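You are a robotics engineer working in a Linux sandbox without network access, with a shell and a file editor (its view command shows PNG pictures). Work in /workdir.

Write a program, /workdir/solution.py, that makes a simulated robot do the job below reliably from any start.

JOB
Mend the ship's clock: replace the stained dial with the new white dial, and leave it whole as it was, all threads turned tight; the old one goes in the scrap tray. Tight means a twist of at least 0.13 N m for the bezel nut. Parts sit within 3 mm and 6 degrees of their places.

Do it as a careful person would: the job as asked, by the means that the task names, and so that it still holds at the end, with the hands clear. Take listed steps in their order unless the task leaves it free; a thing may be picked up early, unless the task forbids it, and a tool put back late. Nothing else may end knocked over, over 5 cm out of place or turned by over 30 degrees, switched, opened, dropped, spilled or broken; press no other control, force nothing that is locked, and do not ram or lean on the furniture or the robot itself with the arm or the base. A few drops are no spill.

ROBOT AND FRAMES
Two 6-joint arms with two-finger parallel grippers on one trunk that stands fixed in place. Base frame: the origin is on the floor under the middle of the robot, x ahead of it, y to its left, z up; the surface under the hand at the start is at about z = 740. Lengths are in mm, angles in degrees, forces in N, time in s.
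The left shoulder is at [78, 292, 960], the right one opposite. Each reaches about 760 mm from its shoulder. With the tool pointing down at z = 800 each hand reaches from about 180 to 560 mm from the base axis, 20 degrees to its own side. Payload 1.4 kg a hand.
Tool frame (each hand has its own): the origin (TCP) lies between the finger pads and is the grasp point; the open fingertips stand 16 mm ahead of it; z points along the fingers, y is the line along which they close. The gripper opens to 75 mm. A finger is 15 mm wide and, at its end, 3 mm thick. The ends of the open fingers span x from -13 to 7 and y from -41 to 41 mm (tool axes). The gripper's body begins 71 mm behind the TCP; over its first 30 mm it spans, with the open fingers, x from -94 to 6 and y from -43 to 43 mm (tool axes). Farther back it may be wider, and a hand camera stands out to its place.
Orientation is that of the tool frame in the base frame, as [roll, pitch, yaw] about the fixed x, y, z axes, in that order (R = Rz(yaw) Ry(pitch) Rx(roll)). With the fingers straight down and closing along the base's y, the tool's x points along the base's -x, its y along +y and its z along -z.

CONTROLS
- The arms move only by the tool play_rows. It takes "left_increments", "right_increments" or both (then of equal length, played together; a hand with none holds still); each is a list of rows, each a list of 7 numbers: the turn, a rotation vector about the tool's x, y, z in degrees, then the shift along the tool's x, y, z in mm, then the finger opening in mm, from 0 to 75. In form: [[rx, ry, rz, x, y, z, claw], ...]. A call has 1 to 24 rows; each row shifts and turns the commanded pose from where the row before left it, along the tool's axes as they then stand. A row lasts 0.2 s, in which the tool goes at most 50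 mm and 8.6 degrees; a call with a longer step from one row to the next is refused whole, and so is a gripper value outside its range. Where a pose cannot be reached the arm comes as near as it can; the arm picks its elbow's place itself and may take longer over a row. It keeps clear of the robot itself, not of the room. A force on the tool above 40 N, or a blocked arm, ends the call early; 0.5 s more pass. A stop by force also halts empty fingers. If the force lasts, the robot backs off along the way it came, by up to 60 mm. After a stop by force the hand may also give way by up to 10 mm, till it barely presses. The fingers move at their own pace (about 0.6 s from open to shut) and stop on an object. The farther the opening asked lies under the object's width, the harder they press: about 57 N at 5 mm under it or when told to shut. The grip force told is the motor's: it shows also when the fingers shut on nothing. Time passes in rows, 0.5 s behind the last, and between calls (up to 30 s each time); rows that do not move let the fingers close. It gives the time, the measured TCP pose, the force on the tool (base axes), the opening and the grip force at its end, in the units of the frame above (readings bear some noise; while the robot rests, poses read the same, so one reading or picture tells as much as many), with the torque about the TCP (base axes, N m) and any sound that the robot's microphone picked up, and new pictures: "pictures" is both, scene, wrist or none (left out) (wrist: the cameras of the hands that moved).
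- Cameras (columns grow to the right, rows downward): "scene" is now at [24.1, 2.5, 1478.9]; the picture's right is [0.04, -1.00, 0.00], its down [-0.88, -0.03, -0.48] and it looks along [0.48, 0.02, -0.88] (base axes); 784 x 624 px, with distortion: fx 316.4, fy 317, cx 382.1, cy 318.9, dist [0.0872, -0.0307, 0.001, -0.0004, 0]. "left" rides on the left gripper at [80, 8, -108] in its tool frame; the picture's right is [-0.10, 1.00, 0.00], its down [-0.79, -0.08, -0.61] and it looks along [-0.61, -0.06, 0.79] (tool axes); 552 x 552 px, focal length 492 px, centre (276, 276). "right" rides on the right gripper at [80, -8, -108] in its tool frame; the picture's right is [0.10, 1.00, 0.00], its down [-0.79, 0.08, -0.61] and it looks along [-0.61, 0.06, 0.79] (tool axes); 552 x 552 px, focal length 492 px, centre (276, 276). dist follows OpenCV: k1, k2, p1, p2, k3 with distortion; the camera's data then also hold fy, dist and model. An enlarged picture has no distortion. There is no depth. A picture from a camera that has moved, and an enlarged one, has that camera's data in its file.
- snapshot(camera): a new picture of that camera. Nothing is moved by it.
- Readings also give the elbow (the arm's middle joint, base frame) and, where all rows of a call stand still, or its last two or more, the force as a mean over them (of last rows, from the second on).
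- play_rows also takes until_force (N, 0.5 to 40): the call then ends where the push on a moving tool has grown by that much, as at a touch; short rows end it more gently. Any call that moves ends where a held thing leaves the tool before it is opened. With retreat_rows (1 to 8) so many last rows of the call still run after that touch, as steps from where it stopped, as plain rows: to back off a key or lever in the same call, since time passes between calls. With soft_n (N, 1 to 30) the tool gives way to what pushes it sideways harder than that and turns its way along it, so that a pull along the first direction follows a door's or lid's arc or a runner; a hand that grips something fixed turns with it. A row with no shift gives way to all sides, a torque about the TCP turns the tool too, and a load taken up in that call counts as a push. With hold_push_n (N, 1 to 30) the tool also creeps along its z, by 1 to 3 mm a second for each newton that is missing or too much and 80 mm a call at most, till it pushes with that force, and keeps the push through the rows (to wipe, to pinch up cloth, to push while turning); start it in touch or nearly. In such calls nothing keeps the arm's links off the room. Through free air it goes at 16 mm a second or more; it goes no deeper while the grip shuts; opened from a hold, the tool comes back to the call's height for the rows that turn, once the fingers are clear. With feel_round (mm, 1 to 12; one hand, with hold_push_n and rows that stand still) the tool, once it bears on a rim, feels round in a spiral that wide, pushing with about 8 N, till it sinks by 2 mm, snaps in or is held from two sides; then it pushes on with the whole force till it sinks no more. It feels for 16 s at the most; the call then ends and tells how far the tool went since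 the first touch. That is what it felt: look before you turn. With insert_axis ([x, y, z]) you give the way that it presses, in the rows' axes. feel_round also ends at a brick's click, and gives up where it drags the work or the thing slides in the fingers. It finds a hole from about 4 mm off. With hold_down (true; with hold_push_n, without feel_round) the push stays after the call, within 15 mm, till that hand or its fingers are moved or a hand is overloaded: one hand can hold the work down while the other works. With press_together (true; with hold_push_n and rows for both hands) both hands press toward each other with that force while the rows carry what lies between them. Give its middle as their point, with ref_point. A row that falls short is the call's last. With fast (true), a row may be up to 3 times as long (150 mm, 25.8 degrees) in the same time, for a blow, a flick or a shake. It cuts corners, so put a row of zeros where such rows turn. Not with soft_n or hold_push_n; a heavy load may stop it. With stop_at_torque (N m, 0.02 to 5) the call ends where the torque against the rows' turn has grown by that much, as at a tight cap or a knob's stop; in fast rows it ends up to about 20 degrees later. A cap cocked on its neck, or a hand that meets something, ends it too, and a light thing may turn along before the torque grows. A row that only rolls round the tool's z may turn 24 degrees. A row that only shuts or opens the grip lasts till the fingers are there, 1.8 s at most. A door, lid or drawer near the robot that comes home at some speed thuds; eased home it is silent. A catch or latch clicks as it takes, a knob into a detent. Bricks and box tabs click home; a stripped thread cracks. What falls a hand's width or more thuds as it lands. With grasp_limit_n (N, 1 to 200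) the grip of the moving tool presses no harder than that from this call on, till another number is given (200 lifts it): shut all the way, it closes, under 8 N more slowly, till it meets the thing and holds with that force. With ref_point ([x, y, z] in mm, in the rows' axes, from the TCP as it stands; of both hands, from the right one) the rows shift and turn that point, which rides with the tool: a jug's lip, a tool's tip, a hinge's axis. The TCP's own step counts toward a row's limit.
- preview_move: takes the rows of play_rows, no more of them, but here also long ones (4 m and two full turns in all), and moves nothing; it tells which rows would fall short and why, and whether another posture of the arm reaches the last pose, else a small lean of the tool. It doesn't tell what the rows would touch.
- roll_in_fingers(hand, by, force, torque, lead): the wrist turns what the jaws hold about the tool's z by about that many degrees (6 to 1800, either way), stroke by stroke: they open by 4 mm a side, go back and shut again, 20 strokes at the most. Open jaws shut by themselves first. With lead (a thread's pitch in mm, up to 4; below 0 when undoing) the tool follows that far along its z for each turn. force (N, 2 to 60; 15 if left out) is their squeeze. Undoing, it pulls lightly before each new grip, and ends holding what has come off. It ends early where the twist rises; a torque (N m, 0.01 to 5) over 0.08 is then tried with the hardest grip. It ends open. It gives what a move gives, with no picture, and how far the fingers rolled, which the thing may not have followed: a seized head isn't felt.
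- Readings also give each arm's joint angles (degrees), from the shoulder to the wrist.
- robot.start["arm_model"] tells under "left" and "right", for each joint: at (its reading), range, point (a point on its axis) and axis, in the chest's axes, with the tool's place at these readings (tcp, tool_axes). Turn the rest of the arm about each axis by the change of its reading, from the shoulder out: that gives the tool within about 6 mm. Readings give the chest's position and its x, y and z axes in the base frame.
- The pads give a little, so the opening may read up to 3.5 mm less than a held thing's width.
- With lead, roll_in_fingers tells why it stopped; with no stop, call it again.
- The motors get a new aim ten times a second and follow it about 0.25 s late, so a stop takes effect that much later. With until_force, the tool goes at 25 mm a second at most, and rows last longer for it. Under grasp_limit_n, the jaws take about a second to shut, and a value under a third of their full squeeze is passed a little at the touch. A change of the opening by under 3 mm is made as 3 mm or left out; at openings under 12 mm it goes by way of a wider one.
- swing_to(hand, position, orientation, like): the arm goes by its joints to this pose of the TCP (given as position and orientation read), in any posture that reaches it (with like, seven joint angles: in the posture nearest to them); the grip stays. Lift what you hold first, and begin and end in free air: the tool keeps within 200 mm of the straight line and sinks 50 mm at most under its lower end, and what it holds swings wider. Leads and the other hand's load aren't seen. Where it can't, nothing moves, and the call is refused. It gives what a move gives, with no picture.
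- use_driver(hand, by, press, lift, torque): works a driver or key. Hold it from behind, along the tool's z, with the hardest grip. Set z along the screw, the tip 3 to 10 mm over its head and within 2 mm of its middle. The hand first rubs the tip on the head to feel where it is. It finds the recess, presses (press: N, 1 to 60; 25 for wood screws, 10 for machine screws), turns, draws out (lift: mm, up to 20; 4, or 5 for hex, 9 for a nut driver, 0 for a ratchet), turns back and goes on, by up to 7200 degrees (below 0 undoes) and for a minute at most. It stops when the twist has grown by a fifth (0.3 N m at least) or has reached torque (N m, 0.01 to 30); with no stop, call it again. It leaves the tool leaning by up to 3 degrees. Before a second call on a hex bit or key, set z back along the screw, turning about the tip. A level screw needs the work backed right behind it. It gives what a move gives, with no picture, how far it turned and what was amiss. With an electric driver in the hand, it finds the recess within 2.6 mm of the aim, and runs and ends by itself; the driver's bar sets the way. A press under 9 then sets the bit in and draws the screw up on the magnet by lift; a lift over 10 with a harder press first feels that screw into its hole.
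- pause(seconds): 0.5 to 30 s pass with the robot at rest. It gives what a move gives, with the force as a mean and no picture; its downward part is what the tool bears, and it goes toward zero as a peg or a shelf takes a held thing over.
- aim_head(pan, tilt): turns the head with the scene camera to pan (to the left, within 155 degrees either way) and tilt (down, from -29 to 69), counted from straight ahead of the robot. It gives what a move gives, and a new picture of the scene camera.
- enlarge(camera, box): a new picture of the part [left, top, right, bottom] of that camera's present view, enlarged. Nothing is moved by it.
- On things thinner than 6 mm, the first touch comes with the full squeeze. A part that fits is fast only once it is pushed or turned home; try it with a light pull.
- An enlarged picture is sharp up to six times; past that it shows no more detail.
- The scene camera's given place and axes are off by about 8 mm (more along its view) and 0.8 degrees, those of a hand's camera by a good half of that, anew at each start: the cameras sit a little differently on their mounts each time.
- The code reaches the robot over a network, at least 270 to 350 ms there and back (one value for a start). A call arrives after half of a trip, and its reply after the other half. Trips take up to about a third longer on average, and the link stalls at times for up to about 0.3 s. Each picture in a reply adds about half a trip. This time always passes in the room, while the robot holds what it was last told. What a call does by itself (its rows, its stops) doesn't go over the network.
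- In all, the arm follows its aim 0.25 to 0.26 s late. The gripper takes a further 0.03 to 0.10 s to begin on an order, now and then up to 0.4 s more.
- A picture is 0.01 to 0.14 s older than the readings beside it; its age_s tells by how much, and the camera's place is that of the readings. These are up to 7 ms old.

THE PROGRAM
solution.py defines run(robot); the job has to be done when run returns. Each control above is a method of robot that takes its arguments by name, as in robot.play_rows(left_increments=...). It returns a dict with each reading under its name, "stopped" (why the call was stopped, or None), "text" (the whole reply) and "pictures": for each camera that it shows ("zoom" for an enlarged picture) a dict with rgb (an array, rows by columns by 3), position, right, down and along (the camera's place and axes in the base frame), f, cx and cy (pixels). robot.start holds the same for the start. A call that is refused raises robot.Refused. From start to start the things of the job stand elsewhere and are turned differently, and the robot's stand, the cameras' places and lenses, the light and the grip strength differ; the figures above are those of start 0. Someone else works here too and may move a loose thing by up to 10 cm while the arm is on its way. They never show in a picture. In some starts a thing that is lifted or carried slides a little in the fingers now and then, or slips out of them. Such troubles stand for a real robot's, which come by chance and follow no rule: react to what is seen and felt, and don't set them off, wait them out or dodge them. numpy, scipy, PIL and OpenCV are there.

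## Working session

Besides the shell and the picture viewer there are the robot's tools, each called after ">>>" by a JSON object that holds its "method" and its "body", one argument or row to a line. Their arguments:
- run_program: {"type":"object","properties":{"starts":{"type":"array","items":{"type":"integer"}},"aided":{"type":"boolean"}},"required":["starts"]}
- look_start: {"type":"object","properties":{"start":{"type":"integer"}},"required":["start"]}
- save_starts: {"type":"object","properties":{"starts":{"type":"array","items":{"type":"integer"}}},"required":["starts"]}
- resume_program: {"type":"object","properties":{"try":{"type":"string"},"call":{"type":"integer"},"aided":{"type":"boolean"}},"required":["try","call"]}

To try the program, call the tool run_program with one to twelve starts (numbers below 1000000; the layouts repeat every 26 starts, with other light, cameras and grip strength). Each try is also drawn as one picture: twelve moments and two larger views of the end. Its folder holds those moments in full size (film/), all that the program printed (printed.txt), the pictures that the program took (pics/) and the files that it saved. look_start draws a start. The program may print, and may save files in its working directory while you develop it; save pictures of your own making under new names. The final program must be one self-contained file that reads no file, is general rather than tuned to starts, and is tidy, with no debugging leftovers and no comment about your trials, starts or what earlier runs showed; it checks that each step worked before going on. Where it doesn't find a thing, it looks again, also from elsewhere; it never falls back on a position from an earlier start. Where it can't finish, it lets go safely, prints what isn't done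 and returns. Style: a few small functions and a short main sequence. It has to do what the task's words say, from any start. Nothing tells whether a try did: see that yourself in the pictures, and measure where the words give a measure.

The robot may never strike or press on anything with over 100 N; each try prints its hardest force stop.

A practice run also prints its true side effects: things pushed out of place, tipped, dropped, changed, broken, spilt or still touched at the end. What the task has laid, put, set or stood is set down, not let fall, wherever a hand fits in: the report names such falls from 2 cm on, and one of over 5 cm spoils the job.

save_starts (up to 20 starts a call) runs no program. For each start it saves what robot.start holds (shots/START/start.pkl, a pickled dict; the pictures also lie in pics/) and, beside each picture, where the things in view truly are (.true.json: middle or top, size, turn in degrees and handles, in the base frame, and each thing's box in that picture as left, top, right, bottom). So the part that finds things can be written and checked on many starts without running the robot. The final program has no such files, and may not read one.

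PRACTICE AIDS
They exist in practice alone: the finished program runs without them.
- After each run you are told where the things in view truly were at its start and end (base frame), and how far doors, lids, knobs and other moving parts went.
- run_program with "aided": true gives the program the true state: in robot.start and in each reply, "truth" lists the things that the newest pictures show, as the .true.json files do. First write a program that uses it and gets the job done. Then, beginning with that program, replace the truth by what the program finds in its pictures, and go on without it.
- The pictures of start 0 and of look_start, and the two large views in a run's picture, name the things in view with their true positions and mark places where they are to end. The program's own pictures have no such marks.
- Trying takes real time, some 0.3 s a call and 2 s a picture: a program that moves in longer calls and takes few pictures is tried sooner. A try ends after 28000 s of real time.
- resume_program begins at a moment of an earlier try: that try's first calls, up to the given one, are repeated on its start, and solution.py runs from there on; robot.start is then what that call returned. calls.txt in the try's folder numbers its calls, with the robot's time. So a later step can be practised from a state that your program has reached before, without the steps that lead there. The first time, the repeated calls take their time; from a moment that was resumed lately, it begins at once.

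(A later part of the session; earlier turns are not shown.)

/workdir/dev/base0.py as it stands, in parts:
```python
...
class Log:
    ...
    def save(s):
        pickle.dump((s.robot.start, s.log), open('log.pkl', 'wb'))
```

View /workdir/runs/052_start210/film.png

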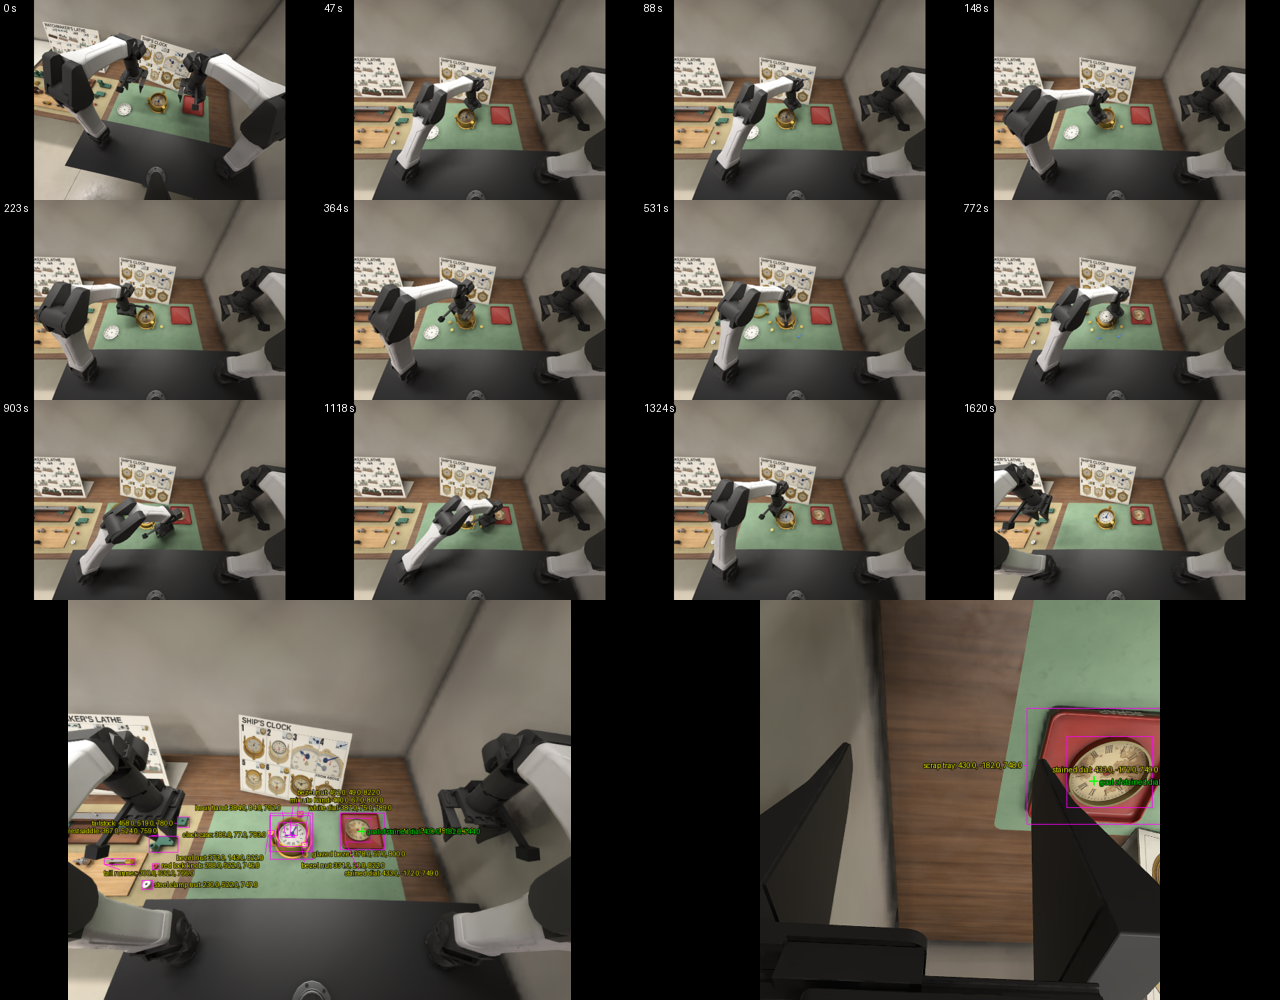

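```bash
cd /workdir; python - <<'EOF'
from PIL import Image, ImageDraw
import glob
W=Image.new('RGB',(4*400,3*400)); S=Image.new('RGB',(4*400,3*260))
for i,s in enumerate(range(202,214)):
    f=[p for p in sorted(glob.glob(f'runs/052_start{s}/pics/*.png'), key=lambda p:int(p.split('/')[-1].split('_')[0])) if 'left' in p or 'right' in p][-1]
    im=Image.open(f).convert('RGB').resize((400,400)); ImageDraw.Draw(im).text((4,4),f'{s} {f.split("/")[-1]}',fill='yellow'); W.paste(im,(i%4*400,i//4*400))
    g=sorted(glob.glob(f'runs/052_start{s}/film/*.png'))[-1]; im=Image.open(g).convert('RGB'); w,h=im.size
    im=im.crop((int(w*.25),int(h*.42),int(w*.78),int(h*.85))).resize((400,260),Image.LANCZOS); ImageDraw.Draw(im).text((4,4),str(s),fill='yellow'); S.paste(im,(i%4*400,i//4*260))
W.save('tmp/last.png'); S.save('tmp/ends.png')
EOF
grep -n "#" solution.py | cut -c1-170; grep -n "open(\|pickle\|truth\|import " solution.py
```

```text
19:TIP = 16.0  # the fingertips stand this far ahead of the TCP
26:# ---------------------------------------------------------------- poses
84:# ---------------------------------------------------------------- the parts' shapes
181:# The clock's frame: origin on the table under the arbor, y towards XII. A part's origin is under its middle.
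206:# ---------------------------------------------------------------- fitting outlines to pictures
340:# ---------------------------------------------------------------- an arm
343:STRETCHED = 31  # with the elbow straighter than this, friction reads as a large force
344:PLAY = 0.15  # the first joint trails its motor by up to this angle
345:STIFFNESS = np.array([1400, 1400, 1400, 175, 175, 175])  # of the joints, in N mm a degree
346:SAFE = TABLE + 140  # with the fingertips this high, they and their load clear everything
347:SHELF = (165, 868)  # the robot keeps its hands out of the space behind this x and under this z
351:# Swings of the wrist's three joints, row by row. The spiral leaves them free of their friction;
352:# a rosette sweeps a held part to and fro over its place.
371:        self.heard, self.adrift = '', False  # adrift: the aim is only roughly what the robot takes it to be
635:# ---------------------------------------------------------------- the table, as the scene camera sees it
639:WOOD, WHITE, RED = (0.8, 0.38), (0.34, -0.1), (1.65, 0.42)  # tints, counted from the mat's
703:# ---------------------------------------------------------------- the parts
705:FACE = 45.5  # the height of the dial's face in the clock
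706:PITCH, THREAD = 0.8, 5.0  # of a stud; above its thread it ends in a plain tip
707:BACK, FORE = -31, 37  # the hand can lean this far before its body, or its camera, meets the table
715:        self.period = period  # it looks the same when turned by this angle
716:        self.small = size < 45  # then a picture does not tell its distance well
717:        self.rise = rise  # this far over its home it meets the studs or the arbor
719:        self.places = grips  # for the fingertips: x, y, z, heading
720:        self.marks, self.slack = np.array(marks), slack  # it is led by the first mark, and down when all are within slack
722:        self.astray = False  # it has fallen, and does not stand upright on the table
723:        self.out = 0.0  # a nut stands this far up its thread
724:        self.turn = 0.0  # a hand stands turned by so much
804:        self.correction = np.eye(4)  # of the scene camera's place
806:    # ------------------------------------------------------------ knowing where things are
896:            view.keep(view.colour[..., 2] < -0.25)  # blue
898:            view.keep(view.colour[..., 1] > 0.7)  # red
932:            lies = [(floor, rest) for floor in floors for rest in part.rests if floor or rest[2, 0] < 0.1]  # a rim can prop a blade
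958:        printed = part.small and self.table.hit_by(usual[1][None, :3, 3])  # a leaflet shows such parts too
1054:    # ------------------------------------------------------------ planning
1069:            return strain(arm, start @ grip) + 300 * abs(grip[2, 1]) * norm(grip[:2, 1])  # a grip askew is a poor one
1121:    # ------------------------------------------------------------ handling
1143:            if not on_top or (arm.pose() - place @ grip)[2, 3] > 2:  # any lower, the fingers would take the hour hand too
1234:        push, lean = 0, part.small * part.arm.pose()[:2, 2]  # push: by so many mm the aim lies deeper than the part has come
1330:# ---------------------------------------------------------------- the nuts
1332:HOLD = 6.0  # the fingertips are aimed this far over the foot of a nut that they turn
1460:# ---------------------------------------------------------------- the steps of the job
1562:    if part in bench.hands and part.pose is None:  # it has to be gripped anew from the mat, clear of the dial
7:import re
8:from functools import lru_cache
9:from itertools import chain, islice, product
11:import cv2
12:import numpy as np
13:from numpy.linalg import inv, norm
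14:from scipy.ndimage import maximum_filter1d
15:from scipy.optimize import lsq_linear
16:from scipy.spatial.transform import Rotation
```

View /workdir/tmp/last.png

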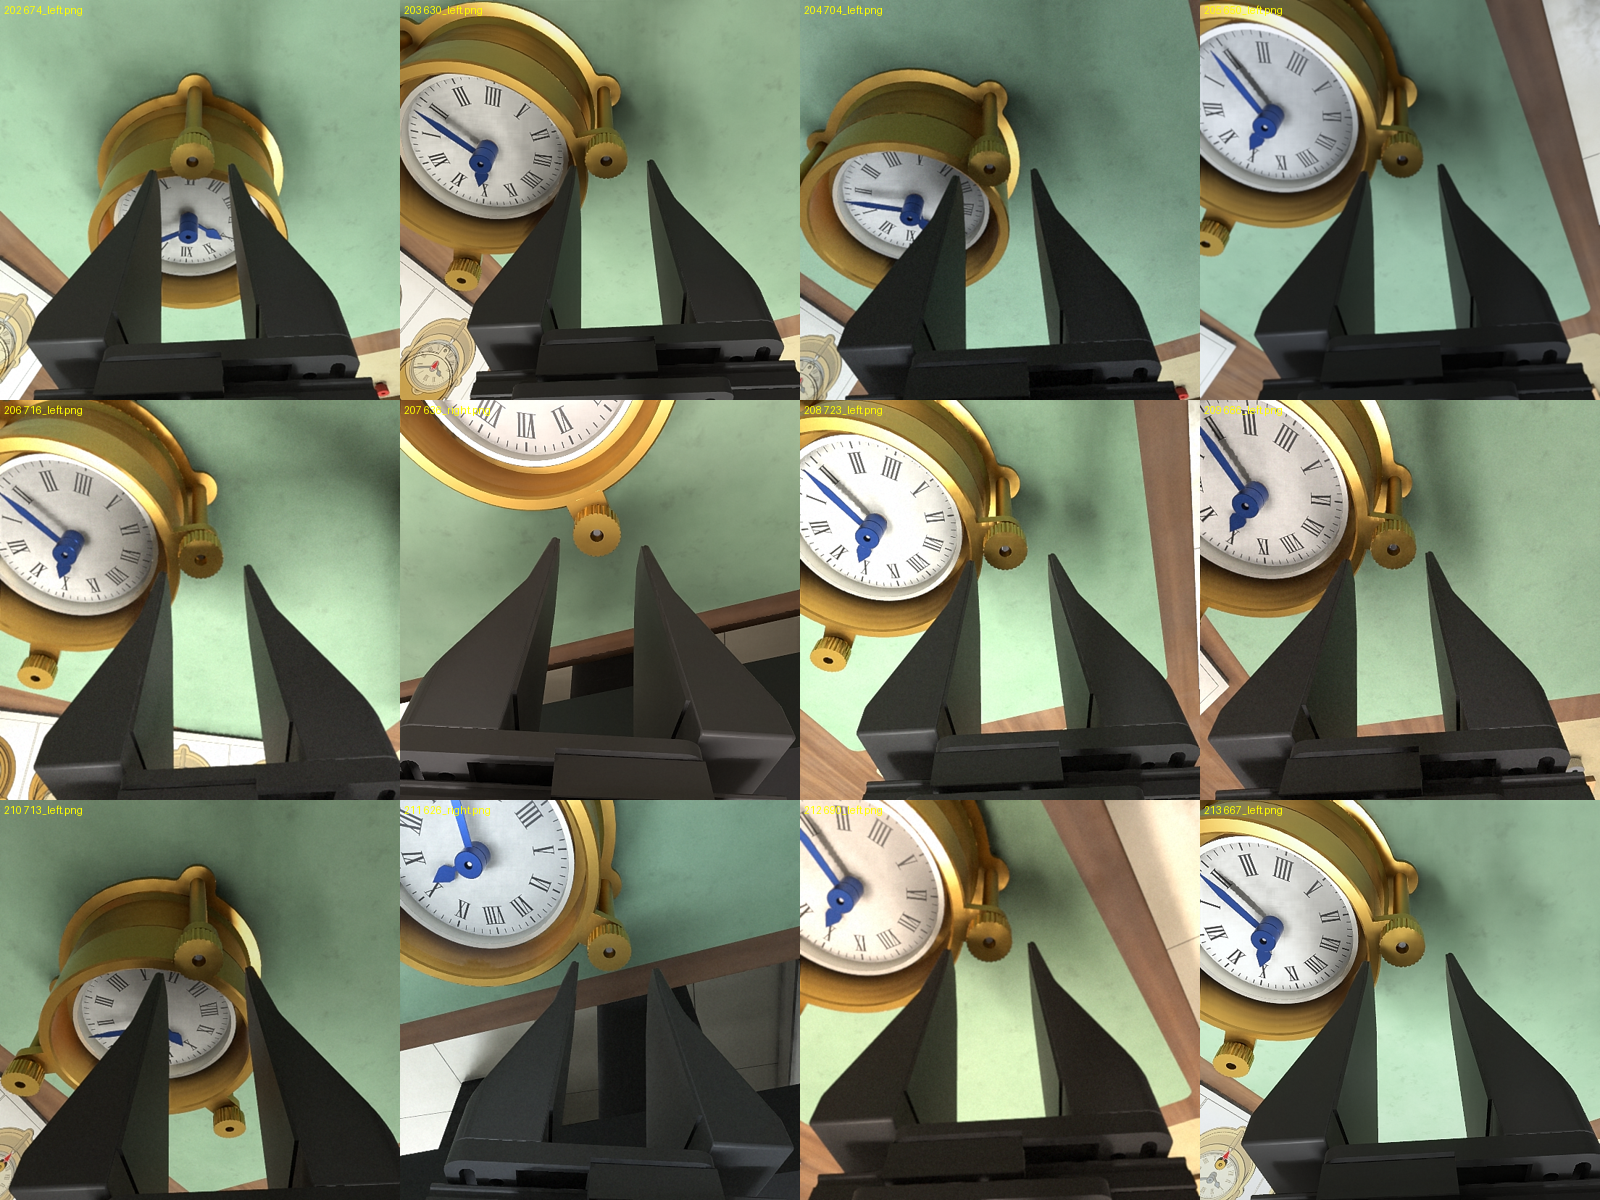

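View /workdir/tmp/ends.png

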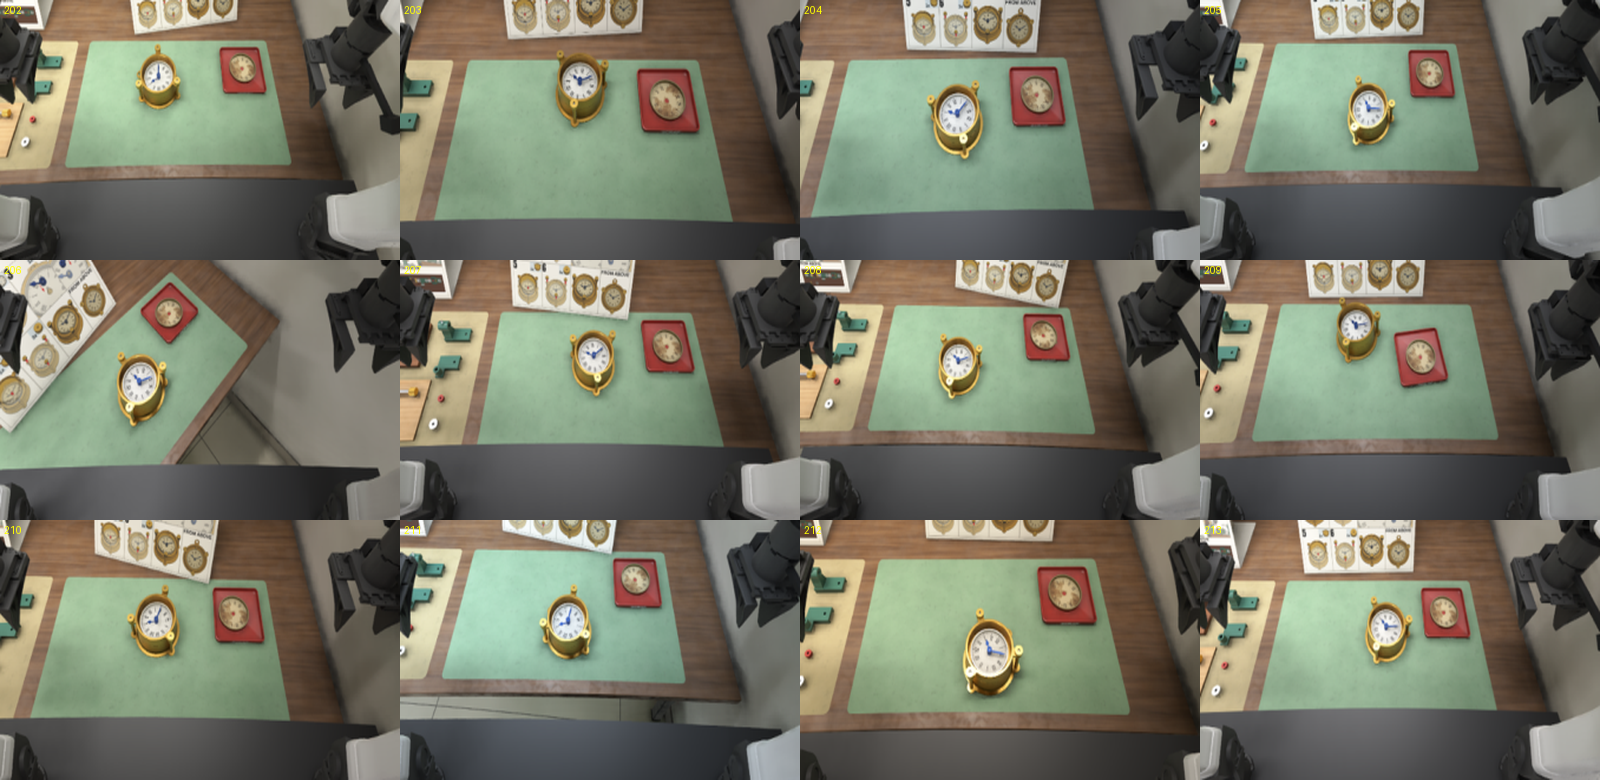

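```bash
cd /workdir; cat pm.py | head -20; awk '$2>540 && $2<760' runs/052_start210/calls.txt | awk '{printf "%s:%s:%s ", $1,$2,$4}'; echo; ls runs/052_start210/pics | grep png | sort -n | awk -F_ '$1>215 && $1<320' | tr '\n' ' '; cat runs/052_start210/pics/$(ls runs/052_start210/pics | grep json | sort -n | sed -n 100p) | head -c 600
```

```text
import sys, glob, cv2, numpy as np
run, cols, size = sys.argv[1], int(sys.argv[2]), int(sys.argv[3])
ims=[]
for n in sys.argv[4:]:
    f=glob.glob(f'runs/{run}/pics/{int(n):03d}_*.png')[0]
    im=cv2.imread(f); s=size/max(im.shape[:2]); im=cv2.resize(im,None,fx=s,fy=s,interpolation=cv2.INTER_AREA)
    c=np.zeros((size,size,3),np.uint8); c[:im.shape[0],:im.shape[1]]=im[:size,:size]
    cv2.putText(c,n,(5,22),0,0.7,(0,0,255),2); ims.append(c)
while len(ims)%cols: ims.append(ims[0]*0)
cv2.imwrite('tmp/a.png',np.vstack([np.hstack(ims[r:r+cols]) for r in range(0,len(ims),cols)]))
199:540.1:play_rows 200:540.5:snapshot 201:543.5:play_rows 202:545.4:play_rows 203:547.0:play_rows 204:548.4:play_rows 205:550.6:play_rows 206:555.5:play_rows 207:555.8:enlarge 208:559.3:play_rows 209:559.6:enlarge 210:563.1:play_rows 211:565.4:play_rows 212:567.0:play_rows 213:567.3:enlarge 214:574.9:play_rows 215:579.5:play_rows 216:579.9:snapshot 217:582.1:play_rows 218:582.4:snapshot 219:585.2:play_rows 220:587.1:play_rows 221:588.7:play_rows 222:590.9:play_rows 223:593.9:play_rows 224:598.2:play_rows 225:601.8:play_rows 226:602.2:snapshot 227:602.8:snapshot 228:605.3:play_rows 229:605.6:snapshot 230:606.3:enlarge 231:612.7:play_rows 232:617.4:play_rows 233:617.7:snapshot 234:620.5:play_rows 235:620.9:snapshot 236:623.7:play_rows 237:625.6:play_rows 238:627.0:play_rows 239:629.1:play_rows 240:633.8:play_rows 241:634.1:enlarge 242:638.2:play_rows 243:638.5:enlarge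 244:642.7:play_rows 245:643.0:enlarge 246:646.5:play_rows 247:648.5:play_rows 248:651.6:play_rows 249:655.4:play_rows 250:658.7:play_rows 251:659.0:snapshot 252:659.6:snapshot 253:664.0:play_rows 254:667.2:play_rows 255:667.5:enlarge 256:672.1:play_rows 257:674.6:play_rows 258:674.9:enlarge 259:679.3:play_rows 260:679.6:enlarge 261:682.4:play_rows 262:685.9:play_rows 263:686.2:enlarge 264:690.4:play_rows 265:693.3:play_rows 266:693.6:enlarge 267:697.3:play_rows 268:700.7:play_rows 269:701.0:enlarge 270:705.1:play_rows 271:707.8:play_rows 272:708.1:enlarge 273:710.4:play_rows 274:710.7:enlarge 275:714.0:play_rows 276:716.8:play_rows 277:717.1:enlarge 278:719.5:play_rows 279:719.8:enlarge 280:722.3:play_rows 281:722.6:enlarge 282:726.1:play_rows 283:726.4:enlarge 284:730.0:play_rows 285:732.1:play_rows 286:732.4:enlarge 287:737.5:play_rows 288:737.8:enlarge 289:740.0:play_rows 290:740.3:enlarge 291:742.5:play_rows 292:744.3:play_rows 293:745.8:play_rows 294:747.6:play_rows 295:752.5:play_rows 296:752.8:enlarge 297:758.7:play_rows 
216_left.png 217_left.png 220_left.png 221_zoom.png 223_left.png 225_left.png 239_left.png 241_left.png 248_zoom.png 251_zoom.png 255_zoom.png 258_right.png 260_right.png 269_left.png 270_left.png 272_left.png 273_zoom.png 276_right.png 278_right.png 285_zoom.png 287_zoom.png 289_zoom.png 296_left.png 297_left.png 300_zoom.png 303_zoom.png 305_zoom.png 308_zoom.png 311_zoom.png 315_zoom.png 318_zoom.png {"position": [481.2, 84.1, 935.1], "right": [0.5601, -0.8284, 0.002], "down": [-0.6462, -0.4354, 0.6268], "along": [-0.5183, -0.3523, -0.7793], "f": 555.7, "cx": 311.6, "cy": 269.8, "age_s": 0.045}
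```

```bash
cd /workdir; python pm.py 052_start210 4 380 255 258 260 269 270 272 273 276 278 285 287 289
```

```text
(no output)
```

View /workdir/tmp/a.png

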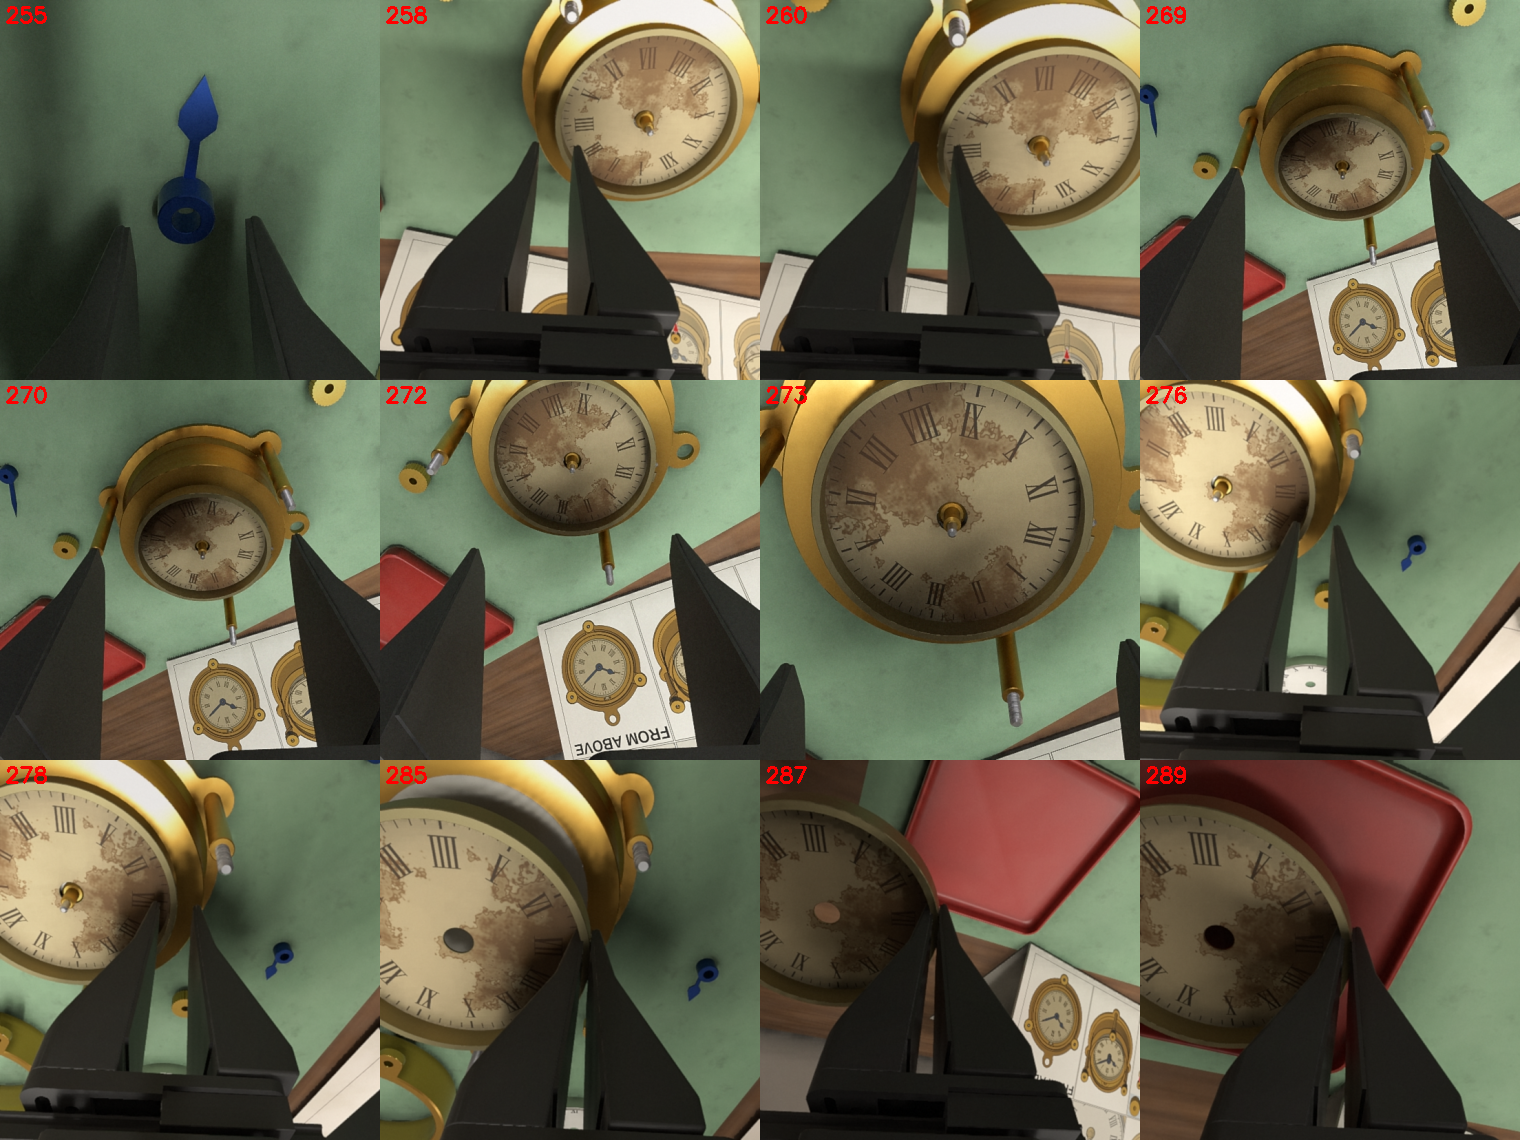

